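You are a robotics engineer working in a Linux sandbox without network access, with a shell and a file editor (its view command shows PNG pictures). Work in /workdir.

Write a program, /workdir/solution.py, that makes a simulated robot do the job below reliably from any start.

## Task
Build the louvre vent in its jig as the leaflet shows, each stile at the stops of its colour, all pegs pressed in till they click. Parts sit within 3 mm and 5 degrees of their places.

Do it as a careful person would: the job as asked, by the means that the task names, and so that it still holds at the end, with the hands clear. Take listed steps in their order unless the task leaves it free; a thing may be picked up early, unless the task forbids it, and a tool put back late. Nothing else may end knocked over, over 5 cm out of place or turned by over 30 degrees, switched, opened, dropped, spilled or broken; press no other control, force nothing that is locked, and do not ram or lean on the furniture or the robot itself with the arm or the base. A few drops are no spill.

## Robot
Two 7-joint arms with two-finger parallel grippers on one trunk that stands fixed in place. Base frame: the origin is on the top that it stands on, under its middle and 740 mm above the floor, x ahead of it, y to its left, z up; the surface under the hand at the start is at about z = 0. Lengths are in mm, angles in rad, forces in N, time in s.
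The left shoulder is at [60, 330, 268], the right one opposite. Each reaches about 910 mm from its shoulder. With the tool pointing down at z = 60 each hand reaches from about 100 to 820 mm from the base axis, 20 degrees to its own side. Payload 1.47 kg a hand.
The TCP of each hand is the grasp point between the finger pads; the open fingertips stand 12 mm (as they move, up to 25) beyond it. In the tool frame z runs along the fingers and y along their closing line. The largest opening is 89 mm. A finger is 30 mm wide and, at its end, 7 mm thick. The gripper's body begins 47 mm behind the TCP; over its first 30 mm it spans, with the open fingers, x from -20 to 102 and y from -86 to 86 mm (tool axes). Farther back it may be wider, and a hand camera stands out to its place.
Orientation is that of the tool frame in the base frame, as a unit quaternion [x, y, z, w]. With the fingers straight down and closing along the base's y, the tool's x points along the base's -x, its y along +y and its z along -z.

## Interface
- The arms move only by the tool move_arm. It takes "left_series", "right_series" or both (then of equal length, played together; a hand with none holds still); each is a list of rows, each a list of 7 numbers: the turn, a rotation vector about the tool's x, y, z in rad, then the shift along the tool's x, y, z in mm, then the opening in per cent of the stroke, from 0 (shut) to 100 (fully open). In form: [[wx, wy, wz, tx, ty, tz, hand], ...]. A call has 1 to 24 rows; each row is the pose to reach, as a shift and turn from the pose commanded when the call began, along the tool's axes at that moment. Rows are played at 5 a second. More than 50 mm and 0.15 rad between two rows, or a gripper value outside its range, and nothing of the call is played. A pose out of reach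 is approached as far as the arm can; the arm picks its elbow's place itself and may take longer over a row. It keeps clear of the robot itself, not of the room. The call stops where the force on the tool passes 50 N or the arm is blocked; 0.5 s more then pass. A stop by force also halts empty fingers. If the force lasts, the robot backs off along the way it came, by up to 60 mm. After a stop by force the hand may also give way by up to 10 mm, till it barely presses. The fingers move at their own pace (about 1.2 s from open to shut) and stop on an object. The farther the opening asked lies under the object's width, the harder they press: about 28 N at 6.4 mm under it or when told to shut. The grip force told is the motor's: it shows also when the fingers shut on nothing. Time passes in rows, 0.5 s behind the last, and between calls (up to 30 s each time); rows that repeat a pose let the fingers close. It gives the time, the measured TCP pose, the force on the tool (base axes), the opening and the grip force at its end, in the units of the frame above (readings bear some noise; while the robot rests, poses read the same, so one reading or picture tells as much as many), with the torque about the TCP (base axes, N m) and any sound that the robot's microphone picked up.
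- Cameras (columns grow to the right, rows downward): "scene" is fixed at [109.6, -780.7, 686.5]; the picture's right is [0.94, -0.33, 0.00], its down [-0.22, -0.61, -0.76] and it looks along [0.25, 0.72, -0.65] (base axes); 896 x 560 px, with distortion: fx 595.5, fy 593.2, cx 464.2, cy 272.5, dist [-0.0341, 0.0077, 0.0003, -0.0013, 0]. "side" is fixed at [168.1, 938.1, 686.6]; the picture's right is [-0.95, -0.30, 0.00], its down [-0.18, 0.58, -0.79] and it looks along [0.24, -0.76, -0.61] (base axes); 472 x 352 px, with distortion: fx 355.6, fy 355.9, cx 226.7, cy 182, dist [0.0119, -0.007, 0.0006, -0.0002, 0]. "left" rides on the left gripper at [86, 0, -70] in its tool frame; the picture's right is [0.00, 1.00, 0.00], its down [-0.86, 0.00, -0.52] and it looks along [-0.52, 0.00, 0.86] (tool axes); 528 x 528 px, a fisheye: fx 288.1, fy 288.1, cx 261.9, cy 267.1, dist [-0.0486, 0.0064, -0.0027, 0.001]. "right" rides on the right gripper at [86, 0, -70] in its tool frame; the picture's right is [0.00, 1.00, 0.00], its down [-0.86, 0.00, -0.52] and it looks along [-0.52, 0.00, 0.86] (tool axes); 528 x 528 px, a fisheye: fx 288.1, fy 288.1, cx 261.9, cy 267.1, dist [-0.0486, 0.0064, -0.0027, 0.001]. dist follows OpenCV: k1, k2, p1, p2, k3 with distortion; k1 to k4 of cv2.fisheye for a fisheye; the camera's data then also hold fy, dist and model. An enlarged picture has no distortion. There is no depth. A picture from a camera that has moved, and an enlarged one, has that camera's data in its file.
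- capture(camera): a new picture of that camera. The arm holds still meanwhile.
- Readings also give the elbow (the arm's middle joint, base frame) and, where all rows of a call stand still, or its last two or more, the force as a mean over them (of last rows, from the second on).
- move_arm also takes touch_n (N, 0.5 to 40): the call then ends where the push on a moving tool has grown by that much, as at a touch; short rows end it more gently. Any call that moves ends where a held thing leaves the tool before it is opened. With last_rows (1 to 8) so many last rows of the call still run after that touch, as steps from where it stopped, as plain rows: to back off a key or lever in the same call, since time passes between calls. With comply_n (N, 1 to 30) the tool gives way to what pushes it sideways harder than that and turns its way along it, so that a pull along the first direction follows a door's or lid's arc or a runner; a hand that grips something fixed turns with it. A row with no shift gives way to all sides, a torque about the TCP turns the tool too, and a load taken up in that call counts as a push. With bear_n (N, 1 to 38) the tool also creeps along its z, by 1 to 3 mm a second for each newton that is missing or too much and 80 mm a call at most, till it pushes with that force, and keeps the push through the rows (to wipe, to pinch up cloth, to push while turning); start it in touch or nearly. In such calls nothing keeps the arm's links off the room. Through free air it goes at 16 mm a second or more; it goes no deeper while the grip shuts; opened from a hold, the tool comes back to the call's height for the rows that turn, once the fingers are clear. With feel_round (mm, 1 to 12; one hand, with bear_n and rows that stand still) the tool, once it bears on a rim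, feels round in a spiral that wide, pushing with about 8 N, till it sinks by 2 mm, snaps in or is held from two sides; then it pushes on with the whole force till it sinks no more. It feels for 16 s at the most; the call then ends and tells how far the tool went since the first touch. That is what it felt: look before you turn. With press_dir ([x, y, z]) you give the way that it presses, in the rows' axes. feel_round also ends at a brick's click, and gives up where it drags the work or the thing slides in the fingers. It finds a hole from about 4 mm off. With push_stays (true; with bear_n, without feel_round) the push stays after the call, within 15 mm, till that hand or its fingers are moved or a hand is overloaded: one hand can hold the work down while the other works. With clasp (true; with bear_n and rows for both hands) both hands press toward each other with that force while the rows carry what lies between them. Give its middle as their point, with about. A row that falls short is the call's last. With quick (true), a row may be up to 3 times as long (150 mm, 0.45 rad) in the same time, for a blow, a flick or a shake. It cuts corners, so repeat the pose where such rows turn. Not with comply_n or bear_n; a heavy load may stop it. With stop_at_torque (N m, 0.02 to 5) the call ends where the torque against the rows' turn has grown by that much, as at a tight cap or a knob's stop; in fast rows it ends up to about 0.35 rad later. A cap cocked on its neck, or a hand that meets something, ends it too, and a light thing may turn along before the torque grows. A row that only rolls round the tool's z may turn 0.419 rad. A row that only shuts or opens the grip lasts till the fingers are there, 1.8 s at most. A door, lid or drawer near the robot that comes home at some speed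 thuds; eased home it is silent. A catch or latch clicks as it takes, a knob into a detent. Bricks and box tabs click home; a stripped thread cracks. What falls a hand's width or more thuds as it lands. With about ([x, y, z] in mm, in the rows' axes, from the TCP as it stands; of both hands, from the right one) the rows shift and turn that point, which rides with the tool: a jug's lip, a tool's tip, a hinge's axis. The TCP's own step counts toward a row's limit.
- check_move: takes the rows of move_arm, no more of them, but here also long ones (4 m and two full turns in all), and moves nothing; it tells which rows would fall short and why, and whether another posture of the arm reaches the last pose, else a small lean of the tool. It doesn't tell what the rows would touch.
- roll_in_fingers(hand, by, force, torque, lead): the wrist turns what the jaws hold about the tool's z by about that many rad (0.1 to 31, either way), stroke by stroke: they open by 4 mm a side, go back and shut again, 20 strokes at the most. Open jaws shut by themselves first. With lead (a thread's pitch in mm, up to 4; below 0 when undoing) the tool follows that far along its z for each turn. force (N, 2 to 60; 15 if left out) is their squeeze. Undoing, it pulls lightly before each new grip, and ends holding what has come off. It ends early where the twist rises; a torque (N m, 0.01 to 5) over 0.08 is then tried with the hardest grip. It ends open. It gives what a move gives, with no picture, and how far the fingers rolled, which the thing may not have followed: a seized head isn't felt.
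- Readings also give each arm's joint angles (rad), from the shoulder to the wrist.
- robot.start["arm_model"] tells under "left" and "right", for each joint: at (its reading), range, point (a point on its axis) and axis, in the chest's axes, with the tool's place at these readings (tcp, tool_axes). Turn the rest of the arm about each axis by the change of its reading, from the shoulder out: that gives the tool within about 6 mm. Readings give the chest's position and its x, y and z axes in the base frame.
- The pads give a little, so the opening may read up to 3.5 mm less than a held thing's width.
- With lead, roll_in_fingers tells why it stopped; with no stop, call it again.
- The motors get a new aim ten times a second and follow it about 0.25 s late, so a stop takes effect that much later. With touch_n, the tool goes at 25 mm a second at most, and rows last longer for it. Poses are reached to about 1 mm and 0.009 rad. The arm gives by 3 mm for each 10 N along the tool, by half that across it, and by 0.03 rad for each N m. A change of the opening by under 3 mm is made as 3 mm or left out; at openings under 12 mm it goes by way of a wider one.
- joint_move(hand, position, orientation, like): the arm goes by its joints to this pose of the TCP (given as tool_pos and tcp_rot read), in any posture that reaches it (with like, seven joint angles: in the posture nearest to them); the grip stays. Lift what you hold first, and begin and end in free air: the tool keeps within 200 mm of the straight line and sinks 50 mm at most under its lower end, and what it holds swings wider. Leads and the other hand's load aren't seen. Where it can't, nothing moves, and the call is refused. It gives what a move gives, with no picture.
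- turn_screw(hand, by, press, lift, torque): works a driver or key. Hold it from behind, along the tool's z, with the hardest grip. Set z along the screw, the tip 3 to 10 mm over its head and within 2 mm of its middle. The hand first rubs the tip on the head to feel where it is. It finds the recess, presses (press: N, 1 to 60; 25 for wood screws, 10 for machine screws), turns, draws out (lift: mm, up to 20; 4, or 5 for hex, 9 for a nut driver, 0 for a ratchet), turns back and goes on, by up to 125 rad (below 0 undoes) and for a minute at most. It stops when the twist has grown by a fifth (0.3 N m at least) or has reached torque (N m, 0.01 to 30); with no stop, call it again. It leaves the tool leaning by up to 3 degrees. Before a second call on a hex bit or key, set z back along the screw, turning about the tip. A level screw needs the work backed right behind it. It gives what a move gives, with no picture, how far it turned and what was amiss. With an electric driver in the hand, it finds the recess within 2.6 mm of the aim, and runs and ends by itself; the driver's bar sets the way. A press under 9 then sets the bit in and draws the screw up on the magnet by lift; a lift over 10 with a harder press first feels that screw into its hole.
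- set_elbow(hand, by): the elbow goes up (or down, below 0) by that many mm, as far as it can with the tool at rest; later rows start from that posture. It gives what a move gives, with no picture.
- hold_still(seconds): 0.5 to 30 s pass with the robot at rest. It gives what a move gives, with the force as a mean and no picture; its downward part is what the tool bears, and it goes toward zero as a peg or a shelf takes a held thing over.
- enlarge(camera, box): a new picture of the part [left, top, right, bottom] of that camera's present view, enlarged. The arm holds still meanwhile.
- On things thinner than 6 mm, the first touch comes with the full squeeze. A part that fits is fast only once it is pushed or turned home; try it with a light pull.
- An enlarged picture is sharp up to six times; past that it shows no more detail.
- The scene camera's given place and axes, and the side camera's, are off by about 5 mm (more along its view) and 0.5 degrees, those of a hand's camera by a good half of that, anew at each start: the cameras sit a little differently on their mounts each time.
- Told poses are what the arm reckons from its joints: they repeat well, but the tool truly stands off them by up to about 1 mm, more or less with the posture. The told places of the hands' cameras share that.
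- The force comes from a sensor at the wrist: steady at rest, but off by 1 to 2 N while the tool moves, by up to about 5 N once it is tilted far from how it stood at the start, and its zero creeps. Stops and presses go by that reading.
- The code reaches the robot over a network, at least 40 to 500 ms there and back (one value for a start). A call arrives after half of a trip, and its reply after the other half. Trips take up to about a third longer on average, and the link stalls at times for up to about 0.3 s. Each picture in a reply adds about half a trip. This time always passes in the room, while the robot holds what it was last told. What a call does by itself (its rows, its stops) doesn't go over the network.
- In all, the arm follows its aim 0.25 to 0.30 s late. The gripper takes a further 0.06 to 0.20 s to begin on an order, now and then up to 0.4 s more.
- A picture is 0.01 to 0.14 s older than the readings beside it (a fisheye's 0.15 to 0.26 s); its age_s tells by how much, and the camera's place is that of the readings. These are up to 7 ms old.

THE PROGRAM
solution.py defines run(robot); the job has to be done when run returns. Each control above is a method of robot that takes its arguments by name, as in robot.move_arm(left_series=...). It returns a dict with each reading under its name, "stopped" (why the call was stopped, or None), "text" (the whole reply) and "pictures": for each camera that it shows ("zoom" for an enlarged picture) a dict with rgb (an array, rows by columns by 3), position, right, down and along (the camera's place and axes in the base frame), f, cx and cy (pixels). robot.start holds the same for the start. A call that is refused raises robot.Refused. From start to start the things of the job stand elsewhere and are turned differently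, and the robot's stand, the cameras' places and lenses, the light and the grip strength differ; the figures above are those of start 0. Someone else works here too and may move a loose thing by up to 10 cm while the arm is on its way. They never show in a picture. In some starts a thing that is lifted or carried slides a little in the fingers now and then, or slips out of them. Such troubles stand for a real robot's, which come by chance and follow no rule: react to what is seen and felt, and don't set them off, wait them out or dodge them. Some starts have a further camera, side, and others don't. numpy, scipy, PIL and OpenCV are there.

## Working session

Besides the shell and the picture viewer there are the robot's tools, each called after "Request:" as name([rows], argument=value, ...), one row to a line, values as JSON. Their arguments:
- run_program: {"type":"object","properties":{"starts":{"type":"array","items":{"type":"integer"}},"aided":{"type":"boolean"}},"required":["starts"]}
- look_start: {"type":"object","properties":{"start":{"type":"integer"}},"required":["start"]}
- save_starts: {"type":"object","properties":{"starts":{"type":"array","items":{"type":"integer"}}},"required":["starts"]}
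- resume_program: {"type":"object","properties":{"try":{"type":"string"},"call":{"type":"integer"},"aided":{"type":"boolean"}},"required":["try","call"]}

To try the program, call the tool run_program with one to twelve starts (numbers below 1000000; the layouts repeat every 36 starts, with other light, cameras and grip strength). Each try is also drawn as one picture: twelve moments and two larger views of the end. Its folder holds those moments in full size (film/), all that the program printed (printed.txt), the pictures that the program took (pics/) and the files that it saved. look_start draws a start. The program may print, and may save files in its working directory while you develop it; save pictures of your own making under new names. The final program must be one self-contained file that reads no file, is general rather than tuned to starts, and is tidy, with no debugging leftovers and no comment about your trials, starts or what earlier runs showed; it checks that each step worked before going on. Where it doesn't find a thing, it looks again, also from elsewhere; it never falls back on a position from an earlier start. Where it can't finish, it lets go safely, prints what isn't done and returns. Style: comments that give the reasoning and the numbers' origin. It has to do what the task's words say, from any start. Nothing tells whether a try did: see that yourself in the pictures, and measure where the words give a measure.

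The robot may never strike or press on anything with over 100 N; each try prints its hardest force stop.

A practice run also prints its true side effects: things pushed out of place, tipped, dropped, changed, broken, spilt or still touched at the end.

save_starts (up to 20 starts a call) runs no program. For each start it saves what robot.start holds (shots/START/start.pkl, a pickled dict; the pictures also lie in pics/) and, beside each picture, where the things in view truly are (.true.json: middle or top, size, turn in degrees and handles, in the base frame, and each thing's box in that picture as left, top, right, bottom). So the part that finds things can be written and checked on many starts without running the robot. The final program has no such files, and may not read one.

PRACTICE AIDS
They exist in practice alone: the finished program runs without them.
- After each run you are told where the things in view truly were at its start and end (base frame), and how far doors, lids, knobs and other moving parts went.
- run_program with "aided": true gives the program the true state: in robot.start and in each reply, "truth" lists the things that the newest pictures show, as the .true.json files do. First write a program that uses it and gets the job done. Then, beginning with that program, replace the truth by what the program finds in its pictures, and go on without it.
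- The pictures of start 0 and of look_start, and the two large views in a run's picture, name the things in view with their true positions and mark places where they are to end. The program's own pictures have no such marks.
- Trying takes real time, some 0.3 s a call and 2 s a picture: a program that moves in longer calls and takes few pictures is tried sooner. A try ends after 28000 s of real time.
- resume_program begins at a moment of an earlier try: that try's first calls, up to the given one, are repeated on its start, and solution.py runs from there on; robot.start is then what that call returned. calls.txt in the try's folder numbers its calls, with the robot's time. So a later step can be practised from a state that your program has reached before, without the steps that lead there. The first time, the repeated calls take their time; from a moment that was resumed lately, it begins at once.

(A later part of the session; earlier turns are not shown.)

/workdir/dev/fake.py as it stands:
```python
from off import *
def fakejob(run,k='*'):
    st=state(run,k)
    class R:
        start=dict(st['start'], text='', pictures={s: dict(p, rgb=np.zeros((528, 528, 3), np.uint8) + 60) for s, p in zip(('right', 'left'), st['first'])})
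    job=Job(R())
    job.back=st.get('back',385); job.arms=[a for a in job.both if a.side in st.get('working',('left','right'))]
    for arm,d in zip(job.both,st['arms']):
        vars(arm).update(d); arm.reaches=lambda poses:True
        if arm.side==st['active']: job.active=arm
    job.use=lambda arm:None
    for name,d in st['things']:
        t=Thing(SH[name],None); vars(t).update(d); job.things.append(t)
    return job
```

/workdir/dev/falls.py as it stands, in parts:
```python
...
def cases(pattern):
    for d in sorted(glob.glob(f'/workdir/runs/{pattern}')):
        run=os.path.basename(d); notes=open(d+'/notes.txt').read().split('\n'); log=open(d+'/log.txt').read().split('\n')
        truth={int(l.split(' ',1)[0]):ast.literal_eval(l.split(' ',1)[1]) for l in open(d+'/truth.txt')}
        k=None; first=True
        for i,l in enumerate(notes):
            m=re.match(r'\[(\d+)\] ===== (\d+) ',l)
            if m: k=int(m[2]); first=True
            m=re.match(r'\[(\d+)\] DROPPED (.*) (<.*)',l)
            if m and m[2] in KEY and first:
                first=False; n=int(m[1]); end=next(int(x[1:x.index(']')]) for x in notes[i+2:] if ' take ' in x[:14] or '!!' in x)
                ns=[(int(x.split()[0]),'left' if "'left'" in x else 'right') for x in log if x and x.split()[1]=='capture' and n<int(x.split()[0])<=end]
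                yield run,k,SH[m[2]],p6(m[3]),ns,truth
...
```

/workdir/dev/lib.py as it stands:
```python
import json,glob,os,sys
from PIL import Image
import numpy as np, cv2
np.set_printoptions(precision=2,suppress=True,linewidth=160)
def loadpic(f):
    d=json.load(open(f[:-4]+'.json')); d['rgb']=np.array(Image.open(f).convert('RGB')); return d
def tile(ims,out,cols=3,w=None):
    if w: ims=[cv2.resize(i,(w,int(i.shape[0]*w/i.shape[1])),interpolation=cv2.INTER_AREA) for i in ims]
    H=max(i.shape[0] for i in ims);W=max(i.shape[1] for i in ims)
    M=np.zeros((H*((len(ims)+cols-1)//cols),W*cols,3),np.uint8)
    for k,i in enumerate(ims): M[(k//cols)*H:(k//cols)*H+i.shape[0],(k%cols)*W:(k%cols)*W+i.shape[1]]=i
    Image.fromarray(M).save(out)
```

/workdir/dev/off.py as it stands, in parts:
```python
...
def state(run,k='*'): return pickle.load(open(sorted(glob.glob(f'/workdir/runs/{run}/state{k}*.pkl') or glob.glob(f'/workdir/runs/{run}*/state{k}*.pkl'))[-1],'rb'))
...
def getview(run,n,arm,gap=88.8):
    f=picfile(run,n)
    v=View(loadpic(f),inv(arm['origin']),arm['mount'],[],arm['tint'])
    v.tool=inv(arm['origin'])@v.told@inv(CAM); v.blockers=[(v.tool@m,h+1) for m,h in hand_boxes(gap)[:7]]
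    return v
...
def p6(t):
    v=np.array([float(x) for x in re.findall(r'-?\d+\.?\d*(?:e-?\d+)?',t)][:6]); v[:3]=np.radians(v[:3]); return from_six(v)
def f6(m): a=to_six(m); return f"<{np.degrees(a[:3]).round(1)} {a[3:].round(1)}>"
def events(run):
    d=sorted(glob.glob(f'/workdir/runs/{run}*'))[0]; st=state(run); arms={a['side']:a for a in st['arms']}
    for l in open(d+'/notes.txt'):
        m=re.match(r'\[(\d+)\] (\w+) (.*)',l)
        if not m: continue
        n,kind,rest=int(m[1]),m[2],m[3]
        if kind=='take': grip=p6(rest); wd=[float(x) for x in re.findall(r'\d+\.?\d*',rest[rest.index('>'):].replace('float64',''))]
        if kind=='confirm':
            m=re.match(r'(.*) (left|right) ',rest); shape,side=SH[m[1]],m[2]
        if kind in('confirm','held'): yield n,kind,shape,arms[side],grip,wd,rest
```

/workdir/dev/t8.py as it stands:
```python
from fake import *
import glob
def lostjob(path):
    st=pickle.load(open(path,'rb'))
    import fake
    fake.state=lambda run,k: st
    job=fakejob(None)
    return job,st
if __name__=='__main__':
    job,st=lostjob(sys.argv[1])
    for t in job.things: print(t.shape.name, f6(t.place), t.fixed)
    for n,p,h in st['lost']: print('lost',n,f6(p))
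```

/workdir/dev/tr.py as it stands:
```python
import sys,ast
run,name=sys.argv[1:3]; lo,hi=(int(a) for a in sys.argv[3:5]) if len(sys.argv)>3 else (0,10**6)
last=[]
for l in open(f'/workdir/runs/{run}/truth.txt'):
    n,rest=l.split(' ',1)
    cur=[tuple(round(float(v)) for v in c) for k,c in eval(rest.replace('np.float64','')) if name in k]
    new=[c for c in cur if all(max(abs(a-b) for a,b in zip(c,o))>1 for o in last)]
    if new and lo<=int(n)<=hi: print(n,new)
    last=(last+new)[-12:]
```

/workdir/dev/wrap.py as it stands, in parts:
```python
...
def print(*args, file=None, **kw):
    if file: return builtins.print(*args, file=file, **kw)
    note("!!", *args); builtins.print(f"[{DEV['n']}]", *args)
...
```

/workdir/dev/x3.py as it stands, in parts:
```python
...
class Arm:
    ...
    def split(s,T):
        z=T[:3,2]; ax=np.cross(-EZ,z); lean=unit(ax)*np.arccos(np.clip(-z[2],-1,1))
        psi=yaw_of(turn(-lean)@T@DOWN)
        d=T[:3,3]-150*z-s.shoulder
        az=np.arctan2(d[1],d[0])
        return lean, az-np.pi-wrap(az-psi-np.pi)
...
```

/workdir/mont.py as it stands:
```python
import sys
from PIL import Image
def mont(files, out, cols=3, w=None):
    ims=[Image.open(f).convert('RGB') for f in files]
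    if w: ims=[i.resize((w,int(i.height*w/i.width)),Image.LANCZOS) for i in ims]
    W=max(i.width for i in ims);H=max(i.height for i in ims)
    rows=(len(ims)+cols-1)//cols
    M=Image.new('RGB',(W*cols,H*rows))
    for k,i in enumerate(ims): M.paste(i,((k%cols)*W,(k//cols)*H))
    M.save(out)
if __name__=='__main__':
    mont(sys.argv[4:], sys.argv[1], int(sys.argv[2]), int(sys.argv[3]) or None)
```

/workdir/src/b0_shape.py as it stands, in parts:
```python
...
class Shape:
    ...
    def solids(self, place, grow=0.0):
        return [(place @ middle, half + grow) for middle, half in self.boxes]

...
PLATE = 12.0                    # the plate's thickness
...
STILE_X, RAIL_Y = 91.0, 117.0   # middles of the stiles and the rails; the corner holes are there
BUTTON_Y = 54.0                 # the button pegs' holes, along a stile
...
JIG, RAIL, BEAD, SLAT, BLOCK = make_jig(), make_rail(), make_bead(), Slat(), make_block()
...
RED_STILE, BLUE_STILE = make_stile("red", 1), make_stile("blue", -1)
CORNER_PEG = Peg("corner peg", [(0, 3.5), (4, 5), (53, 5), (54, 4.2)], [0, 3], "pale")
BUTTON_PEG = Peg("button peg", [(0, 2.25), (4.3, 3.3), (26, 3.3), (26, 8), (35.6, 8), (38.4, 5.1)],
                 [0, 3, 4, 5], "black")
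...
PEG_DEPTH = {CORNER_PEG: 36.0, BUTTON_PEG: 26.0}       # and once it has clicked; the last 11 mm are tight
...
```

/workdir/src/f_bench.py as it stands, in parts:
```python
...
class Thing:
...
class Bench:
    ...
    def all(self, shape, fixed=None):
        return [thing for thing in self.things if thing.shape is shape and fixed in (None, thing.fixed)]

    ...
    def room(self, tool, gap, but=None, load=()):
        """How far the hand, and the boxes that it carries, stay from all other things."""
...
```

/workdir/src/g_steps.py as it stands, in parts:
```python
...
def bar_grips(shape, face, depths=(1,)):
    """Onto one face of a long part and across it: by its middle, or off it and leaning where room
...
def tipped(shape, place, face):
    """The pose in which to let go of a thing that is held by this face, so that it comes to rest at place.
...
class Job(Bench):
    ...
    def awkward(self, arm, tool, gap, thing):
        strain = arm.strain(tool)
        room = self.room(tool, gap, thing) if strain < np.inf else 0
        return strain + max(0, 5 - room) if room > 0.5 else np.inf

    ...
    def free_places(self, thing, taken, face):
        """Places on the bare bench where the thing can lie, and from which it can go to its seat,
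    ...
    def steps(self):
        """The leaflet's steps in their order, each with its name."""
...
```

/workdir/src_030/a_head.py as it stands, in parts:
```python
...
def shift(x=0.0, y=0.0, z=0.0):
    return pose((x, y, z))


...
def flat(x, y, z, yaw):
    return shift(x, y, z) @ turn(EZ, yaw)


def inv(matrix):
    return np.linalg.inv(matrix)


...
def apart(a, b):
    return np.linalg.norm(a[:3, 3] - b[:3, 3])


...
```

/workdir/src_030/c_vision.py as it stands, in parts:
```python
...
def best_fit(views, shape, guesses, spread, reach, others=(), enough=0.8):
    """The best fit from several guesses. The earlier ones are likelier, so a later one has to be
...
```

```bash
cd /workdir && cat > dev/p2.py <<'E'
from off import *
from fake import fakejob
import io,contextlib
for d in sys.argv[1:]:
    run=os.path.basename(d); steps={}; k=None
    for l in open(d+'/notes.txt'):
        m=re.match(r'\[(\d+)\] ===== (\d+)',l)
        if m: k=int(m[2]); steps[k]=[]
        elif k is not None: steps[k].append(l)
    for k in (13,14,15,16,23,24,25,26):
        if k+1 not in steps: continue
        ins=[l for l in steps[k] if '] in ' in l]
        if not ins: continue
        free=float(ins[-1].split()[2]); depth=-p6(ins[-1][ins[-1].index('<'):])[2,3]
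        t=[l for l in steps.get(k+4,[]) if '] touch' in l]
        shape=CORNER_PEG if k<20 else BUTTON_PEG
        real=PEG_DEPTH[shape]+p6(t[0][t[0].index('<'):])[2,3] if t else np.nan
        job=fakejob(run,f'{k+1:02d}'); n=state(run,f'{k+1:02d}')['n']
        x=STILE_X if k<20 else BUTTON_Y
        before=fakejob(run,f'{k:02d}').all(shape,True)
        peg=[p for p in job.all(shape,True) if all(apart(p.place,q.place)>5 for q in before)][0]
        arm=vars(job.active); v=getview(run,n,arm,shape.width+7)
        place,share=best_fit([v],shape,[peg.place@shift(z=z) for z in (0,3,-3,6)],[0.06,0.06,0,1.2,1.2,2],2.5,job.solids(peg),enough=0.9)
        print(run[:3],run[9:],k,f"dabs {len(ins)} free {free:.1f} assumed {depth:.1f} touch {real:.1f} seen {depth-(inv(peg.place)@place)[2,3]:.1f} {share:.2f}",f6(inv(peg.place)@place))
E
python3 dev/p2.py runs/033_start{36,37,39,40,41,42,43,44,48,49} > /tmp/p2.txt; awk '$3>20' /tmp/p2.txt | cut -c1-110; echo; awk '$3<20{print $2,$3,$5,$7,$9,$11,$13,$14}' /tmp/p2.txt | paste - - - | column -t | cut -c1-170
```

```text
033 36 23 dabs 1 free 17.1 assumed 17.0 touch 16.3 seen 16.0 0.75 <[-0.1 -1.9 -0. ] [1.  0.3 1. ]>
033 36 24 dabs 1 free 16.3 assumed 16.0 touch 17.0 seen 16.1 0.73 <[ 0.2 -2.2  0. ] [ 1.3  1.2 -0.1]>
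033 36 25 dabs 1 free 16.1 assumed 16.0 touch 16.1 seen 15.0 0.69 <[ 0.9 -1.2  0. ] [1.2 0.8 1. ]>
033 36 26 dabs 1 free 16.1 assumed 16.5 touch 15.0 seen 14.1 0.73 <[ 0.1 -0.3  0. ] [0.  0.2 2.4]>
033 37 23 dabs 3 free 16.0 assumed 16.3 touch nan seen 16.3 0.71 <[-0.9 -0.7  0. ] [ 3.7 -0.1 -0. ]>
033 37 24 dabs 2 free 16.8 assumed 16.9 touch nan seen 17.3 0.75 <[ 0.3 -1.6  0. ] [ 2.4  2.5 -0.4]>
033 39 23 dabs 3 free 14.6 assumed 14.5 touch 16.5 seen 14.3 0.76 <[-3.3  0.6 -0. ] [2.7 1.  0.2]>
033 39 24 dabs 1 free 16.2 assumed 16.3 touch 17.9 seen 17.0 0.71 <[-0.1 -3.1  0. ] [ 2.8 -0.5 -0.7]>
033 39 25 dabs 1 free 16.8 assumed 16.8 touch 17.2 seen 16.1 0.74 <[ 0.5 -1.6  0. ] [1.  0.3 0.7]>
033 39 26 dabs 1 free 17.0 assumed 16.1 touch 17.8 seen 16.3 0.69 <[0.4 1.3 0. ] [ 0.9 -0.2 -0.2]>
033 40 23 dabs 1 free 16.3 assumed 16.6 touch nan seen 15.4 0.71 <[-0.7 -2.3  0. ] [ 2.2 -0.5  1.2]>
033 40 24 dabs 11 free 19.7 assumed 17.4 touch nan seen 18.1 0.81 <[ 0.1 -3.4  0. ] [ 3.4  0.5 -0.7]>
033 41 23 dabs 1 free 26.9 assumed 18.4 touch 18.6 seen 18.0 0.83 <[ 4.1 -2.2  0. ] [-0.5  2.6  0.4]>
033 41 24 dabs 1 free 16.0 assumed 16.1 touch 17.6 seen 17.1 0.70 <[-1.2 -1.1 -0. ] [ 2.  -0.6 -1. ]>
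033 41 25 dabs 1 free 16.4 assumed 16.4 touch 17.8 seen 16.9 0.75 <[ 0.5 -0.9  0. ] [ 2.6  0.5 -0.5]>
033 41 26 dabs 1 free 16.6 assumed 15.5 touch 18.1 seen 16.8 0.75 <[0.9 1.2 0. ] [ 1.1  0.2 -1.3]>
033 42 23 dabs 1 free 17.4 assumed 17.0 touch 17.8 seen 17.3 0.75 <[-0.2 -2.1  0. ] [ 2.   1.1 -0.3]>
033 42 24 dabs 1 free 17.8 assumed 18.0 touch 18.2 seen 17.2 0.72 <[-0.6 -2.5 -0. ] [1.6 0.7 0.8]>
033 42 25 dabs 1 free 16.4 assumed 16.1 touch 17.1 seen 16.3 0.74 <[ 0.7 -3.   0. ] [ 1.1  0.5 -0.2]>
033 42 26 dabs 1 free 17.6 assumed 16.4 touch 28.4 seen 14.8 0.76 <[-0.1 -1.4 -0. ] [1.4 0.9 1.6]>
033 43 23 dabs 1 free 16.9 assumed 17.4 touch 21.0 seen 17.7 0.71 <[ 1.2 -1.   0. ] [ 0.1  0.9 -0.3]>
033 43 24 dabs 1 free 14.1 assumed 15.0 touch 18.9 seen 14.4 0.71 <[-1.  -0.4 -0. ] [-0.6 -0.1  0.6]>
033 43 25 dabs 1 free 17.3 assumed 16.7 touch 17.1 seen 17.5 0.73 <[ 0.1 -2.5  0. ] [ 0.9  1.  -0.8]>
033 43 26 dabs 1 free 16.8 assumed 16.9 touch 20.1 seen 18.1 0.74 <[ 0.7 -0.4  0. ] [ 0.7  0.4 -1.2]>
033 44 23 dabs 1 free 16.8 assumed 16.5 touch 18.8 seen 17.3 0.75 <[ 0.3 -1.4  0. ] [ 1.   0.5 -0.8]>
033 44 24 dabs 1 free 16.9 assumed 16.5 touch 19.0 seen 17.6 0.74 <[-0.4  1.4  0. ] [ 1.9  0.2 -1.1]>
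033 44 25 dabs 1 free 15.7 assumed 16.0 touch 16.3 seen 15.8 0.74 <[0.1 0.9 0. ] [-0.   0.6  0.2]>
033 44 26 dabs 1 free 15.8 assumed 15.6 touch 18.1 seen 15.8 0.72 <[-0.1  0.4  0. ] [ 0.7  1.  -0.2]>
033 48 23 dabs 1 free 17.5 assumed 16.8 touch 16.2 seen 16.1 0.77 <[-0.5 -3.  -0. ] [ 1.6 -0.   0.7]>
033 48 24 dabs 1 free 18.9 assumed 18.8 touch 20.3 seen 19.0 0.83 <[ 0.6 -1.9  0. ] [ 1.4  0.9 -0.2]>
033 48 25 dabs 1 free 15.9 assumed 15.4 touch 17.4 seen 16.0 0.65 <[-1.1  1.7 -0. ] [ 0.2 -1.2 -0.6]>
033 48 26 dabs 1 free 14.8 assumed 15.2 touch 15.9 seen 15.0 0.76 <[-0.3  2.   0. ] [-0.6  0.7  0.2]>
033 49 23 dabs 3 free 17.0 assumed 16.8 touch 17.9 seen 17.1 0.76 <[-0.2  0.2  0. ] [ 2.6  1.1 -0.3]>
033 49 24 dabs 3 free 16.9 assumed 16.9 touch 17.3 seen 16.5 0.72 <[ 0.3 -1.  -0. ] [ 3.1 -0.6  0.4]>
033 49 25 dabs 1 free 16.2 assumed 16.3 touch 18.4 seen 17.4 0.75 <[ 0.4 -1.2  0. ] [ 1.4  1.1 -1.1]>
033 49 26 dabs 1 free 16.6 assumed 16.1 touch 16.7 seen 16.5 0.78 <[0.  1.8 0. ] [ 0.7  0.7 -0.4]>
bash: column: command not found
```

```bash
cd /workdir && awk '$3<20{printf "%s/%s d%s f%s a%s t%s s%s | ", $2,$3,$5,$7,$9,$11,$13; if(++n%4==0) print ""}' /tmp/p2.txt; grep -h "did not click\|eased\|not in its hole" runs/0[23]*/notes.txt | cut -c1-120 | head -20; grep -l "did not click\|eased\|not in its hole" runs/0[23]*/notes.txt | tr '\n' ' '
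```

```text
36/13 d1 f41.4 a26.5 t25.0 s25.7 | 36/14 d1 f44.7 a26.7 t24.3 s25.5 | 36/15 d1 f43.3 a27.7 t29.1 s29.0 | 36/16 d1 f41.9 a28.6 t29.7 s26.4 | 
37/13 d1 f41.6 a25.7 t25.5 s24.3 | 37/14 d6 f43.9 a24.3 t24.5 s22.9 | 37/15 d1 f43.1 a26.5 t28.7 s28.3 | 37/16 d1 f40.9 a25.8 t29.6 s26.7 | 
39/13 d1 f42.2 a26.4 t27.3 s26.4 | 39/14 d1 f42.2 a26.5 t26.4 s25.2 | 39/15 d1 f42.5 a26.9 t29.1 s27.9 | 39/16 d1 f40.4 a25.6 t29.9 s27.0 | 
40/13 d1 f42.6 a25.3 t25.2 s24.7 | 40/14 d1 f45.1 a25.7 t24.4 s23.2 | 40/15 d1 f43.6 a28.5 t28.9 s28.6 | 40/16 d3 f44.2 a28.2 t28.6 s27.1 | 
41/13 d1 f40.7 a25.9 t29.8 s27.5 | 41/14 d1 f43.6 a29.1 t31.3 s30.4 | 41/15 d1 f43.0 a27.0 t26.1 s25.7 | 41/16 d1 f44.5 a27.2 t25.8 s26.3 | 
42/13 d1 f41.5 a29.0 t28.7 s28.0 | 42/14 d1 f43.5 a27.5 t24.3 s26.0 | 42/15 d1 f42.5 a26.2 t24.7 s24.6 | 42/16 d1 f42.7 a25.1 t24.5 s25.1 | 
43/13 d1 f43.0 a26.7 t26.5 s25.2 | 43/14 d1 f42.4 a28.5 t26.3 s26.9 | 43/15 d1 f41.6 a27.9 t30.0 s28.0 | 43/16 d1 f40.5 a28.4 t31.6 s29.0 | 
44/13 d1 f42.3 a26.5 t24.7 s24.8 | 44/14 d1 f41.6 a26.8 t25.0 s26.3 | 44/15 d1 f43.1 a25.5 t26.8 s25.4 | 44/16 d1 f42.0 a26.4 t27.1 s24.7 | 
48/13 d1 f41.0 a24.7 t28.1 s27.3 | 48/14 d1 f43.5 a26.8 t25.2 s24.6 | 48/15 d1 f41.1 a25.4 t23.6 s23.1 | 48/16 d1 f42.1 a25.0 t25.9 s24.6 | 
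49/13 d1 f44.1 a26.5 t23.6 s24.4 | 49/14 d1 f38.4 a28.0 t29.7 s29.8 | 49/15 d1 f41.6 a28.8 t29.6 s28.8 | 49/16 d1 f41.6 a26.7 t26.7 s26.4 | 
[1016] !! button peg: the button peg is not in its hole
[898] !! button peg: the button peg did not click
[908] eased <[-1.1 -0.2  0.4] [-0.4 -3.1  8.4]> [ 2.4 -0.8  0.8] 0
[953] !! button peg: the button peg is not in its hole
[843] !! button peg: the button peg is not in its hole
runs/030_start39/notes.txt runs/030_start47/notes.txt runs/032_start45/notes.txt runs/033_start42/notes.txt 
```

```bash
cd /workdir/runs/033_start45 && awk -F'[][]' '$2>=112 && $2<=202' notes.txt | cut -c1-150 | grep -v "cand\|close" | head -64; python3 /workdir/dev/tr.py 033_start45 stile 100 300 | tr '\n' ' '; awk '($1>=119 && $1<=124) || ($1>=150 && $1<=157)' log.txt | grep -v check_move | sed 's/right_series/n/' | cut -c1-260 | cut -d' ' -f1-18,28-50
```

```text
[113] take <[-180.    0.    0.] [ 0.  -0.  42.5]> (np.float64(32.0), np.float64(46.0), np.float64(0.0), 0)
[119] confirm red stile left 0.89 <[-0.3  0.1  0. ] [-0.1  0.   1.3]>
[119]       true-est take [-0.9 -1.3 -0.8]
[121] confirm red stile left 0.83 <[-0.  0. -0.] [-0.1 -0.4  0.4]>
[121]       true-est take [-0.8 -0.9 -1.3]
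[123] !! red stile: the red stile slipped out of the fingers
[132] confirm blue stile left 0.95 <[-0.6 -0.   0.2] [0.5 0.5 0.4]>
[132]       true-est take [-0.9 -1.9 -0.2]
[132] confirm rail left 0.87 <[ 0.1 -0.1  0.1] [-0.4 -0.7  0.1]>
[132]       true-est take [-1.  -1.6 -0. ]
[132] fallen red stile <[-0.2  0.  -0.3] [  -3.4 -192.4   -1.1]> 0.80 1.00 True False
[132] fallen red stile <[179.7  -0.6   0.1] [   4.7 -192.3   38.2]> 0.36 0.86 True False
[132] fallen red stile <[   1.   125.8 -128.5] [  -9.4 -175.6   46.7]> 0.33 0.63 False True
[132] fallen red stile <[  25.1  128.9 -102.8] [  -4.9 -181.2   59. ]> 0.01 0.34 False True
[132] fallen red stile <[ -1.3 -11.6 175.5] [  -2.9 -215.9    1.2]> 0.12 0.12 True False
[132] fallen red stile <[ -0.3 127.9 125.5] [  -5.7 -215.5   47. ]> 0.39 0.84 False True
[132] fallen red stile <[ -11.2  -90.2 -141.2] [   0.3 -209.5   40.8]> 0.08 0.82 True True
[132] fallen red stile <[76.2  7.8 19.2] [ -22.3 -199.9   25.2]> -0.05 0.62 False True
[132]       true-est fallen [-1.1 -2.4  0.3]
[134] take <[-180.    0.    0.] [ 0.  -0.  42.5]> (np.float64(32.0), np.float64(46.0), np.float64(0.0), 0)
[137] confirm red stile left 0.22 <[0.2 0.1 0.1] [-0.2  0.   0.1]>
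[137]       true-est take [-0.9 -2.4  0.2]
[137] !! red stile: the red stile is not where it was seen
[145] confirm blue stile left 0.94 <[-0.4  0.1  0. ] [-1.1 -0.9  0.3]>
[145]       true-est take [ 0.2 -1.2 -0.5]
[145] confirm rail left 0.88 <[ 0.4 -0.2 -0. ] [1.1 1.  0.2]>
[145]       true-est take [ 0.1 -0.8 -0.2]
[145] fallen red stile <[-0.4 -0.  -0.3] [  -4.2 -193.4   -0.5]> 0.80 1.00 True False
[145] fallen red stile <[-161.9    0.4    0.2] [  -9.  -191.7   34.1]> 0.40 0.84 False False
[145] fallen red stile <[179.3  -0.6   0.2] [   2.8 -193.1   39.5]> 0.34 0.85 True False
[145] fallen red stile <[-0.4 -0.  -0.3] [  -4.2 -193.4   -0.5]> 0.80 1.00 True False
[145] fallen red stile <[  -0.4 -140.2  112.4] [  -9.3 -173.1   22.5]> 0.34 0.47 True False
[145] fallen red stile <[ -0.2 128.2 125.4] [  -7.6 -216.3   48.9]> 0.37 0.82 False True
[145] fallen red stile <[  -6.1  -95.2 -138. ] [   1.4 -215.5   52.9]> -0.10 0.76 False False
[145] fallen red stile <[89.7 11.2 15.4] [ -14.1 -195.9   30.7]> -0.08 0.54 False True
[145]       true-est fallen [-0.3 -1.6 -0.3]
[147] take <[-180.    0.    0.] [ 0.  -0.  42.5]> (np.float64(32.0), np.float64(46.0), np.float64(0.0), 0)
[150] confirm red stile left 0.83 <[ 0.2 -0.  -0.1] [ 0.2 -0.1  0.4]>
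[150]       true-est take [-0.5 -1.4 -0.8]
[152] confirm red stile left 0.76 <[ 0.2 -0.  -0. ] [-0.3 -0.1  0.5]>
[152]       true-est take [-0.2 -1.3 -1.3]
[156] !! red stile: the red stile slipped out of the fingers
[165] confirm blue stile left 0.88 <[ 0.7 -0.2  0.9] [ 0.5 -1.4  0.4]>
[165]       true-est take [-1.1 -0.6 -0.9]
[165] fallen red stile <[88.5  7.2  7.4] [ -31.7 -175.5   15.4]> 0.76 1.00 True False
[165] fallen red stile <[  -9.9  121.  -123.8] [ -31.7 -175.6   15.3]> 0.38 0.50 True False
[165] fallen red stile <[178.1  14.7  19.4] [ -26.4 -198.    65.7]> -0.03 0.95 True True
[165] fallen red stile <[98.2  8.2  6.8] [ -17.1 -175.1   46.9]> 0.06 1.00 True True
[165] fallen red stile <[178.1  14.7  19.6] [ -26.5 -198.1   66. ]> -0.03 0.95 True True
[165] fallen red stile <[178.4  14.7  -1. ] [ -10.1 -195.2   82. ]> -0.07 0.87 False True
[165] fallen red stile <[178.   14.5   0.9] [  -0.6 -193.5   79.4]> -0.06 0.85 False True
[165] fallen red stile <[178.4  14.7  -0.7] [   5.5 -192.6   81.8]> -0.07 0.83 False True
[165]       true-est fallen [-1.  -0.5 -0.7]
[175] take <[91.3 -0.  -0. ] [-15.   40.3  20.9]> (0, 0, 0, 0)
[181] confirm red stile right 0.76 <[ 0.7 -0.2 -0.5] [ 0.5 -0.   0.2]>
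[181]       true-est take [ 0.6 -0.4  0.3]
[183] drag [17.76  2.92  0.  ] <[-0.  -0.2  0.3] [17.9 -0.1 -0.6]> [-1.9 -0.4  4.1]
[184] !! red stile: the red stile had to be drawn into the open
[189] confirm blue stile right 0.86 <[ 0.1  0.2 -0.1] [ 0.  -0.3 -1. ]>
[189]       true-est take [ 1.1 -0.2  0.6]
[189] confirm rail right 0.90 <[ 0.   0.  -0.2] [-0.5  0.5 -0.4]>
[189]       true-est take [ 2.1 -0.3  0.6]
[193] confirm blue stile right 0.88 <[0.  0.1 0. ] [0.1 0.5 0.4]>
[193]       true-est take [ 0.9 -0.6  0.3]
154 [(361, -178, 55)] 156 [(336, -180, 16)] 183 [(351, -178, 16)] 200 [(365, -181, 16)] 216 [(381, -178, 16)] 232 [(395, -180, 16)] 248 [(411, -183, 16)] 264 [(426, -181, 16)] 280 [(393, -185, 16), (340, -240, 20)] 119 capture None {'camera': 'left'} 1.1s
120 move_arm left {'left_series': 4, 'touch_n': 6} 1.9s 135.3 [ 361.8 -177.9   43.2] [-0.3 -0.2   1.7  -0.2   0.82  1.15] None
121 capture None {'camera': 'left'} 0.7s
122 move_arm left {'left_series': 1} 1.5s 136.9 [ 361.8 -177.8   43.4] [-0.4  0.1  0.1]  -0.2   0.81  1.15] None {'left_mean force': [-0.31, 0.0, 0.26], 'right_mean force': [-0.18, -0.15, 0.14]}
123 move_arm left {'left_series': 3} 1.3s 138.2 [ 361.8 -177.9   78.6] [-0.4  0.1  0.1] -0.18  0.89  1.14] stopped in row 3 (left hand): the held thing left the tool; the commanded pose is now the
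124 move_arm left {'left_series': 4} 1.1s 139.6 [ 362.2 -177.7  118.9] [ 0.1 -0.1  0.1] 0.0  0.98  1.13] None
150 capture None {'camera': 'left'} 0.7s
151 move_arm left {'left_series': 4, 'touch_n': 6} 2.3s 219.5 [ 361.4 -177.3   43.3] [-0.2 -0.1   1.72 -0.13  0.79  1.11] None
152 capture None {'camera': 'left'} 0.7s
153 move_arm left {'left_series': 1} 1.6s 221.4 [ 361.5 -177.5   43.6] [-0.2 -0.2  0.4] 31.9  0.79  1.11] None {'left_mean force': [-0.2, -0.12, 0.37], 'right_mean force': [-0.15, 0.32, 0.15]}
154 move_arm left {'left_series': 3} 1.6s 222.6 [ 361.9 -177.5   78.4] [-0.2 -0.1 -1.4] 31.9 [  0.87  1.1 ] None
156 move_arm left {'left_series': 17} 1.7s 224.4 [ 338.3 -126.1  110.7] [ 0.1 -0.2  0.1] 0.0  0.85  0.68] stopped in row 5 (left hand): the held thing left the tool; the commanded pose is now the measured
157 move_arm left {'left_series': 4} 1.2s 225.8 [ 338.4 -125.6  151. ] [-0.2 -0.1  0. ] 1.91 -0.1   0.95  0.67] None
```

```bash
cd /workdir && awk '($1>=165 && $1<=176) || ($1>=193 && $1<=197)' runs/033_start45/log.txt | cut -c1-200 | cut -d' ' -f1-30 | sed 's/hand would fall short/SHORT/'; ls runs/033_start45/*.pkl | tr '\n' ' ' | sed 's#runs/033_start45/##g'; cat > dev/v1.py <<'E'
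from t8 import *
import time
job,st=lostjob(sys.argv[1])
for t in job.things: print(t.shape.name, f6(t.place), t.fixed) if t.shape in (RED_STILE,BLUE_STILE,RAIL) else 0
n,p,h=st['lost'][0]; thing=Thing(SH[n],p); job.things.append(thing); print('lost',n,f6(p),thing.faces)
job.seat=flat(-STILE_X,0,PLATE,-np.pi/2)
for face in thing.faces:
    grips=bar_grips(thing.shape,face,(1,.65,.4))
    places=job.free_places(thing,thing.place,face); print(len(places),[f6(p) for p in places[:24:4]])
    rel=[tipped(thing.shape,p,face) for p in places]
    for arm in job.arms:
        print(arm.side,'pick',sorted(round(job.awkward(arm,thing.place@g.tool,g.opening,thing),1) for g in grips)[:5])
        print('room',sorted((round(job.room(thing.place@g.tool,g.opening,thing),1) for g in grips),reverse=True)[:5])
        print('rel',[round(min(job.awkward(arm,r@g.tool,g.width+6,thing) for g in grips[:60:3]+grips[1:60:3]),1) for r in rel[:8]])
        print('rel room',[round(max(job.room(r@g.tool,g.width+6,thing) for g in grips[:60:3]+grips[1:60:3]),1) for r in rel[:8]])
E
cd dev && python3 v1.py ../runs/033_start45/lost04_184.pkl
```

```text
165 capture None {'camera': 'left'} 0.7s
166 check_move left {'left_series': 2} 13.2s every row is in reach
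167 move_arm left {'left_series': 7} 1.4s 261.6 [298.4 121.4 246.5] [-0.5  0.1  0.1] 88.9 [ 0.6  -0.55  0.1   2.49  0.06  1.2 
168 move_arm left {'left_series': 4} 0.6s 263.1 [279.6 271.3 272.5] [-0.2  0.3  0.1] 88.9 [ 0.38 -0.91 -0.08  2.62 -0.07  1.44  0.65] None
169 move_arm left {'left_series': 3} 0.6s 264.4 [266.4 383.  291.3] [-0.2 -0.3  0.4] 88.9 [ 0.2  -1.   -0.27  2.57 -0.23  1.56  0.6
170 set_elbow left {'hand': 'left', 'by': 250} 0.5s 265.4 [266.8 382.9 291.6] [-0.2  0.   0.2] 88.9 [ 0.1  -0.98 -0.21  2.57 -0.18  1.54 
171 move_arm left {'left_series': 3} 0.6s 266.7 [253.  495.5 311.9] [-0.3  0.   0.1] 88.9 [-0.05 -0.88 -0.42  2.43 -0.31  1.56  0.45] None
172 set_elbow left {'hand': 'left', 'by': 250} 0.6s 267.8 [253.1 495.  311.6] [-0.1  0.   0.2] 88.9 [-0.36 -0.81 -0.23  2.44 -0.16  1.5  
173 move_arm left {'left_series': 3} 0.6s 269.2 [238.6 607.5 331.3] [-0.1  0.2  0.1] 88.9 [-0.45 -0.56 -0.4   2.21 -0.22  1.46  0.23] None
174 check_move right {'right_series': 2} 0.1s every row is in reach
175 check_move right {'right_series': 2} 0.1s every row is in reach
176 check_move right {'right_series': 1} 0.1s every row is in reach
193 capture None {'camera': 'right'} 0.6s
194 check_move right {'right_series': 2} 14.1s every row is in reach
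195 check_move right {'right_series': 2} 0.4s every row is in reach
196 check_move right {'right_series': 1} 0.1s every row is in reach
197 move_arm right {'right_series': 5} 1.4s 324.2 [ 335.1 -179.6  126.2] [0.  0.3 0.2] 0.0 [ 0.23 -0.4   0.28  2.73  0.15  0.79 
lost04_124.pkl lost04_137.pkl lost04_157.pkl lost04_184.pkl lost04_201.pkl lost04_217.pkl lost04_233.pkl lost04_249.pkl lost04_265.pkl state00_0.pkl state01_0.pkl state02_77.pkl state03_81.pkl state04_111.pkl blue stile <[-0.3 -0.1 -3.2] [ -24.4 -254.3    0.2]> False
rail <[  0.3   0.6 173.3] [ -47.8 -322.1   -0.5]> False
rail <[  0.2   0.3 143.4] [  63.  -440.6   -1.1]> False
lost red stile <[89.2  7.4  6.8] [ -13.4 -172.7   15.4]> [array([0., 1., 0.])]
0 []
right pick [np.float64(0.0), np.float64(0.0), np.float64(0.0), np.float64(0.0), np.float64(0.0)]
room [np.float64(16.9), np.float64(16.9), np.float64(15.3), np.float64(15.3), np.float64(14.9)]
rel []
rel room []
left pick [np.float64(1.2), np.float64(1.2), np.float64(1.2), np.float64(1.2), np.float64(1.2)]
room [np.float64(16.9), np.float64(16.9), np.float64(15.3), np.float64(15.3), np.float64(14.9)]
rel []
rel room []
```

```bash
cd /workdir/runs/033_start38 && awk -F'[][]' '$2>=170 && $2<=680' notes.txt | cut -c1-130 | grep -v "cand\|close\|true-est\|sight\|confirm [rb]" | awk '/fallen/{if($(NF-3)>0.5)print; next}1' | sed 's/np.float64//g' | head -90; python3 /workdir/dev/tr.py 033_start38 slat 170 680 | tr '\n' ' ' | cut -c1-2500
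```

```text
[170] take <[-180.    0.    0.] [-12.    0.   26.8]> ((8.0), (16.5), (0.0), 0)
[177] confirm slat left 0.94 <[-1.3  0.  -0.3] [-1.9 -1.6 -1.4]>
[179] confirm slat left 0.75 <[1.1 0.  0.2] [-0.2  0.2  0.3]>
[183] !! slat 1: the slat slipped out of the fingers
[189] confirm slat left 0.96 <[-0.2  0.   0.1] [-0.8 -0.1 -0.4]>
[189] confirm slat left 0.95 <[1.7 0.  0.1] [-1.1  0.4 -1.5]>
[189] confirm slat left 0.86 <[-1.1  0.  -0.1] [-0.5 -0.7 -1.2]>
[189] confirm slat left 0.86 <[-2.8  0.   0. ] [-1.2 -1.3 -1.4]>
[196] confirm slat left 0.92 <[ 1.1 -0.  -0.1] [-0.3  0.3  0. ]>
[196] confirm slat left 0.82 <[ 0.6  0.  -0. ] [-0.4  0.3  0. ]>
[196] confirm slat left 0.91 <[8.1 0.  0. ] [-0.4  3.2 -0.4]>
[199] fallen slat <[-1.7 -0.2 12.7] [-86.1 197.6  29.5]> 0.92 1.00 True False
[199] fallen slat <[-1.7 -0.2 12.7] [-86.1 197.6  29.5]> 0.92 1.00 True False
[199] fallen slat <[-39.4 116.8 120.6] [-106.7  165.2  -10.2]> 0.52 0.27 False False
[201] take <[-180.    0.    0.] [-12.    0.   26.8]> ((8.0), (16.5), (0.0), 0)
[204] confirm slat left 0.85 <[ 0.  0. -0.] [-0.2 -0.1 -0.1]>
[206] confirm slat left 0.73 <[ 0.1  0.1 -0.1] [-0.3 -0.1 -0.3]>
[213] depth -2.00 True [-0.1  0.7  1.4]
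[217] held 0.85 <[-0.1 -0.  -0.1] [-0.5  0.1 -1.6]>
[219] in <[-0.2 -0.4  0.1] [ 0.8  2.2 46.6]> [ 0.1  0.2 -1. ] True
[228] touch <[ 0.   0.  -0.1] [ 0.6 -0.3 -0.7]> [-0.4 -0.2  0.3]
[232] inspect slat 0.72 <[0.7 0.3 0. ] [-0.  -1.3 -4.6]> 5.25
[232] ===== 7 slat 2 386s
[234] take <[-180.    0.    0.] [ 8.   0.  26.8]> ((8.0), (16.5), (0.6666666666666666), 0)
[239] confirm slat left 0.89 <[ 1.6  0.  -0.2] [0.  1.2 0.1]>
[241] confirm slat left 0.71 <[-0.3 -0.   0.4] [-0.4 -0.   1. ]>
[248] depth -1.49 True [0.6 0.5 0.6]
[252] held 0.74 <[-0.2  0.  -0.1] [5.2 0.4 0.3]>
[254] in <[-0.   0.4 -0.1] [ 1.   3.8 48.4]> [ 0.7 -1.4  4.3] False
[258] depth 0.75 True [-1.   1.1  0.4]
[262] held 0.48 <[0.2 0.  0.1] [ 0.9 -0.3 -0.2]>
[262] !! slat 2: the slat is not in the fingers as it was
[289] fallen slat <[89.2 -0.5 -0.4] [  45.6 -249.1    3.2]> 0.88 0.41 True False
[289] fallen slat <[  5.  -12.9 178.4] [  59.5 -268.5   13.1]> 0.56 0.85 False False
[289] fallen slat <[-6.6  3.1 -0.5] [  59.4 -274.2   13.2]> 0.51 0.87 False False
[289] fallen slat <[ 2.1 -0.9 -0.6] [  38.3 -274.8   33. ]> 0.52 0.86 False False
[289] fallen slat <[89.2 -0.5 -0.4] [  45.6 -249.1    3.2]> 0.88 0.41 True False
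[291] take <[90. -0.  0.] [ 0. 21.  0.]> ((44.0), (56.0), (0.0), 0)
[295] confirm slat right 0.92 <[ 0.2 -0.  -0.3] [-0.1 -0.1 -0.1]>
[297] confirm slat right 0.77 <[-0.7  0.  -0.3] [ 0.3 -0.   0.2]>
[306] held 0.79 <[ 0.2 -0.2 -0.2] [-0.1 -0.8  0.9]>
[308] in <[-0.2  0.3  0. ] [ 0.4  2.1 46.6]> [ 0.3  0.1 -1.5] True
[319] touch <[ 0.1 -0.1  0.2] [-0.3  0.   1.4]> [-0.2 -0.1  1.7]
[323] inspect slat 0.92 <[ 0.4  0.3 -0.2] [0.  0.1 0.5]> 1.08
[323] ===== 8 slat 3 574s
[329] take <[-180.    0.    0.] [ 8.   0.  26.8]> ((8.0), (16.5), (0.6666666666666666), 0)
[334] confirm slat left 0.89 <[ 0.2  0.  -0. ] [ 0.2 -1.9  0.2]>
[336] confirm slat left 0.80 <[-0.6  0.  -0.1] [-0.6 -0.1  0.8]>
[344] depth -1.12 True [ 0.6  0.3 -0.4]
[348] held 0.80 <[-0.1  0.  -0. ] [5.5 0.1 0.5]>
[350] in <[ 0.   0.4 -0.2] [ 0.5  3.6 48.3]> [ 1.7 -1.1  3.1] True
[369] touch <[-0.  -0.1  0.2] [ -0.2   0.3 -24.8]> [-0.1  0.2  2.1]
[370] push <[-0.  -0.1  0.2] [  1.    0.4 -24.4]> [-0.3  0.   2.1]
[371] !! slat 3: the slat is not fully in its grooves
[382] fallen slat <[-2.9  3.6  5.4] [-12.9  -8.    6.5]> 0.51 0.66 False False
[382] fallen slat <[46.5 19.7  6.3] [  0.3 -12.2  48. ]> 0.68 0.25 True False
[382] fallen slat <[46.5 19.7  6.3] [  0.3 -12.2  48. ]> 0.68 0.25 True False
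[386] fallen slat <[77.2 10.2  6.4] [-22.4   7.9   1.3]> 0.83 0.74 False False
[386] fallen slat <[100.3  11.4   5.3] [-25.5   9.3  11.4]> 0.53 0.77 False False
[386] fallen slat <[53.6 -9.3 10.6] [-3.6 -7.1 32.3]> 0.52 0.58 True False
[391] fallen slat <[-161.1  -14.9   20.2] [-27.7 -12.1  18.1]> 0.55 0.00 False False
[391] fallen slat <[47.4 18.7  6.3] [ -0.2 -12.1  46.8]> 0.70 0.23 True False
[391] fallen slat <[-17.9  11.4  14.9] [-22.3 -28.7   7.2]> 0.68 0.34 False False
[395] fallen slat <[53.9 20.3  3.7] [  0.2 -13.5  45.4]> 0.61 0.72 True False
[395] fallen slat <[54.9 20.6  1.9] [  0.  -14.   44.3]> 0.68 0.71 True False
[395] fallen slat <[72.4 19.   5.3] [-0.5 29.9 29.2]> 0.65 0.26 True False
[395] fallen slat <[53.9 20.3  3.7] [  0.2 -13.4  45.4]> 0.61 0.72 True False
[395] fallen slat <[67.  20.1  3. ] [  1.  -13.1  45.1]> 0.63 0.83 True False
[397] take <[ 89.5 -11.2 -11.2] [-60.2  27.8   0. ]> ((44.0), (49.0), (10.8), 0)
[402] confirm slat right 0.68 <[-8.3  0.5  2. ] [-0.6  2.6 -0. ]>
[404] confirm slat right 0.69 <[-1.8 -0.1  0.8] [0.1 0.9 0.5]>
[406] !! slat 3: the slat slipped out of the fingers
[416] fallen slat <[93.3 31.2  6.9] [ -6.6 -19.   37.1]> 0.83 0.28 True False
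[416] fallen slat <[93.4 31.2  6.9] [ -6.6 -19.   37.1]> 0.83 0.28 True False
[416] fallen slat <[93.4 31.2  6.9] [ -6.6 -19.   37.1]> 0.83 0.28 True False
[416] fallen slat <[92.9 37.4 -0. ] [-33.3  23.1  13.6]> 0.52 0.13 False False
[416] fallen slat <[93.5 31.2  6.9] [ -6.4 -18.9  37.2]> 0.82 0.28 True False
[418] take <[  -0.   127.3 -127.3] [33. 21.  0.]> ((44.0), (56.0), (1.1), 0)
[421] confirm slat right 0.77 <[ 0.7 -0.   0.6] [-0.3 -0.5 -0.1]>
[423] confirm slat right 0.69 <[ 0.6 -0.   0.4] [-0.2 -0.4 -0.1]>
[428] !! slat 3: the slat slipped out of the fingers
[438] fallen slat <[44.3  0.5 -0.4] [  0.3 -36.5  35.5]> 0.78 0.00 True False
[438] fallen slat <[98.4  1.  -1.7] [17.9  3.3 23.3]> 0.68 0.35 False True
[438] fallen slat <[  9.4  16.3 169.9] [-4.6 73.7 16.6]> 0.63 0.31 False False
[438] fallen slat <[ 89.6  18.5 -17.5] [-22.3 -26.4  19.9]> 0.57 0.44 False False
[438] fallen slat <[ 15.9 135.5 117.4] [-8.2 54.6 34.8]> 0.57 0.17 False False
[438] fallen slat <[ 10.   15.4 170.2] [-6.9 74.4 16.4]> 0.61 0.34 False False
[442] fallen slat <[  2.5 -68.7 165.4] [ -0.7 -36.1  32.5]> 0.81 0.61 False False
[442] fallen slat <[  6.5 -33.  167.6] [-6.8 70.   7.9]> 0.64 1.00 False False
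[447] fallen slat <[120.3   0.3  -1.5] [-4.6  1.8 30.1]> 0.71 0.00 False False
181 [(282, 212, 77)] 182 [(279, 213, 30)] 208 [(278, 215, 80)] 210 [(314, 158, 115)] 211 [(357, 88, 120)] 212 [(366, 73, 87)] 213 [(366, 73, 69)] 214 [(366, 72, 81)] 215 [(255, 331, 30)] 216 [(262, 301, 30), (415, 43, 82)] 217 [(268, 272, 30), (275, 243, 30)] 218 [(364, 46, 77)] 219 [(366, 56, 67)] 220 [(364, 86, 33)] 242 [(255, 329, 30), (262, 299, 30), (269, 270, 30)] 243 [(274, 247, 81)] 245 [(301, 184, 114)] 246 [(338, 101, 117)] 247 [(365, 37, 86)] 248 [(366, 38, 69)] 249 [(365, 37, 81)] 251 [(414, 6, 81)] 253 [(358, 11, 76)] 254 [(361, 21, 68)] 255 [(360, 7, 81), (365, 87, 33)] 256 [(255, 329, 30), (262, 299, 30)] 257 [(269, 270, 30), (360, 39, 84)] 258 [(360, 38, 69)] 259 [(360, 40, 81)] 261 [(408, 9, 77)] 263 [(408, 10, 127)] 266 [(411, -173, 111)] 267 [(410, -239, 73)] 270 [(411, -240, 17)] 271 [(411, -238, 16)] 298 [(410, -236, 4), (365, 87, 33)] 299 [(255, 329, 30), (262, 299, 30), (410, -235, 39)] 300 [(269, 270, 30)] 301 [(412, -130, 91)] 302 [(414, 3, 95)] 304 [(414, 4, 82)] 307 [(363, 10, 77)] 308 [(365, 20, 67)] 309 [(364, 24, 59)] 310 [(365, 27, 56)] 311 [(365, 51, 33)] 312 [(364, 87, 33)] 313 [(255, 329, 30)] 314 [(262, 299, 30)] 337 [(268, 272, 30)] 338 [(262, 301, 30), (268, 272, 79)] 340 [(291, 212, 114)] 341 [(323, 122, 116)] 342 [(366, 2, 122)] 343 [(367, 2, 86)] 344 [(367, 2, 69)] 345 [(366, 2, 81)] 346 [(365, 51, 33)] 347 [(415, -30, 81), (365, 87, 33)] 348 [(255, 330, 30)] 349 [(358, -24, 77)] 350 [(262, 301, 30), (361, -14, 68)] 351 [(362, -11, 63)] 352 [(364, 3, 48)] 406 [(358, -4, 37)] 425 [(357, -7, 67), (363, 51, 38), (363, 87, 37)] 427 [(384, -27, 103), (366, 49, 38)] 428 [(365, -21, 35), (367, 60, 44), (367, 98, 44)] 429 [(255, 330, 30), (262, 301, 30)] 471 [(262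, 301, 80)] 473 [(285, 235, 114)] 474 [(320, 136, 116)] 475 [(366, 2, 121)] 477 [(367, 1, 85)] 478 [(367, 1, 71), (367, 61, 42)] 479 [(365, 2, 83)] 480 [(365, -21, 35)] 481 [(415, -33, 84)] 482 [(367, 98, 43)] 483 [(255, 331, 30), (369, -27, 79)] 484 [(369, -18, 70), (365, 69, 36)] 485 [(371, -8, 51)] 486 [(371, 6, 47)] 487 [(372, 8, 38)] 504 [(373, 14, 38)] 534 [(255, 332, 80)] 536 [(269, 282, 147)] 537 [(297, 216, 154), (365, -21, 35)] 538 [(340, 108, 160), (367, 98, 43)] 539 [(365, 1, 86)] 541 [(365, 0, 73), (372, 11, 38)] 542 [(365, 69, 35)] 544 [(313, -34, 85)] 546 [(358, -30, 82)] 547 [(359, -20, 74), (371, 15, 37)] 548 [(358, -17, 70)] 552 [(362, 13, 56)] 553 [(365, -21, 35)] 566 [(361, 18, 56), (373, 18, 38)] 567 [(367, 99, 43)] 
```

```bash
cd /workdir && python3 mont.py /tmp/a.png 3 440 runs/033_start38/o0217_held.jpg runs/033_start38/o0252_held.jpg runs/033_start38/o0348_held.jpg; python3 - <<'E'
from PIL import Image
c=Image.new('RGB',(1320,880))
for i,f in enumerate(['o0217_held.jpg','o0252_held.jpg','o0348_held.jpg']):
    im=Image.open('/workdir/runs/033_start38/'+f); c.paste(im.resize((440,440)),(i*440,0)); c.paste(im.crop((415,130,635,350)).resize((440,440),Image.BICUBIC),(i*440,440))
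c.save('/tmp/a.png')
E
for d in runs/03[03]_start*; do awk -v d=${d:5} '/===== [0-9]+ slat/{s=1} /===== 11/{s=0} s&&/\] held/{h=$0} s&&/\] in /{if(h!=""){split(h,a,/[][]+/); split($0,b,/[][]+/); split(a[6],x," "); split(b[6],p," "); split(b[8],f," "); split(a[3],sh," "); if((x[1]>2.5||x[1]<-2.5)||p[3]>47.3||f[3]>2) print d, a[2], sh[2], "slide",x[1], "in",b[6],"F",b[8],b[9]}}' $d/notes.txt; done | cut -c1-130 | head -60
```

```text
030_start38 533 0.88 slide -7.8 in -22.2   4.2  58.6 F -0.5 -0.7 -1.2  False
030_start38 541 0.88 slide -1.2 in -22.9   4.2  61.  F -0.4  0.2 -1.2  False
030_start38 549 0.87 slide -0.2 in -26.    3.7  60.6 F -0.4  0.1 -1.1  False
030_start38 854 0.65 slide -5.4 in  0.9  2.  46.4 F -0.5 -0.9  1.   True
030_start39 287 0.81 slide -5.9 in  0.4  3.5 47.5 F 2.6 1.1 2.8  True
030_start41 555 0.72 slide -3.4 in  0.4  2.2 46.6 F -0.3 -0.4  0.2  True
030_start41 598 0.80 slide -0.4 in  0.8  4.8 46.8 F 0.  0.9 4.5  True
030_start41 703 0.79 slide -0. in  1.2  4.5 46.7 F -0.8  2.   5.4  False
030_start41 709 0.78 slide -0.2 in  1.   4.2 46.3 F -1.7  0.7  3.2  True
030_start41 819 0.85 slide -0.5 in  2.1  4.1 50.4 F  0.  -0.6 10.3  False
030_start41 825 0.87 slide 0.2 in  1.8  3.8 49.6 F -0.5 -0.6  8.9  False
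030_start41 831 0.79 slide -0.1 in  1.4  3.7 48.  F 0.2 2.4 7.   False
030_start42 252 0.75 slide 0.9 in  0.4  2.9 47.3 F  1.4 -1.9  2.4  True
030_start42 298 0.85 slide -2.6 in  0.4  2.4 46.4 F  0.8 -0.6  1.1  True
030_start44 302 0.84 slide -3. in  0.2  2.2 46.5 F -1.1  0.  -0.7  True
030_start44 409 0.88 slide -3.8 in  0.8  1.8 46.7 F -0.8 -0.1 -0.7  True
030_start47 477 0.52 slide -3.8 in  0.2  2.  46.8 F  0.2 -0.6  0.8  True
033_start38 252 0.74 slide 5.2 in  1.   3.8 48.4 F  0.7 -1.4  4.3  False
033_start38 348 0.80 slide 5.5 in  0.5  3.6 48.3 F  1.7 -1.1  3.1  True
033_start38 482 0.69 slide -4.4 in -0.8  2.7 47.8 F -3.5 -0.7  3.6  True
033_start38 545 0.62 slide -5.8 in  0.2  3.5 48.3 F -1.5 -0.2  3.1  True
033_start38 970 0.69 slide 4.5 in  0.5  2.5 46.4 F 0.6 0.6 2.2  True
033_start38 1029 0.66 slide 3. in  0.   2.8 46.7 F 0.9 0.3 2.5  True
033_start40 271 0.62 slide 0. in  1.3  2.7 47.5 F -0.3 -1.2  0.   True
033_start40 323 0.56 slide -4.9 in  1.7  3.3 48.4 F  0.4 -0.6  3.9  True
033_start42 187 0.59 slide -0.4 in  0.8  2.7 47.  F  1.1 -1.1  2.2  True
033_start42 273 0.73 slide 0.5 in  0.3  2.  46.6 F  0.9 -1.3  2.1  True
033_start42 374 0.61 slide 8.4 in  1.5  3.7 47.9 F  1.6 -0.9  5.2  True
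```

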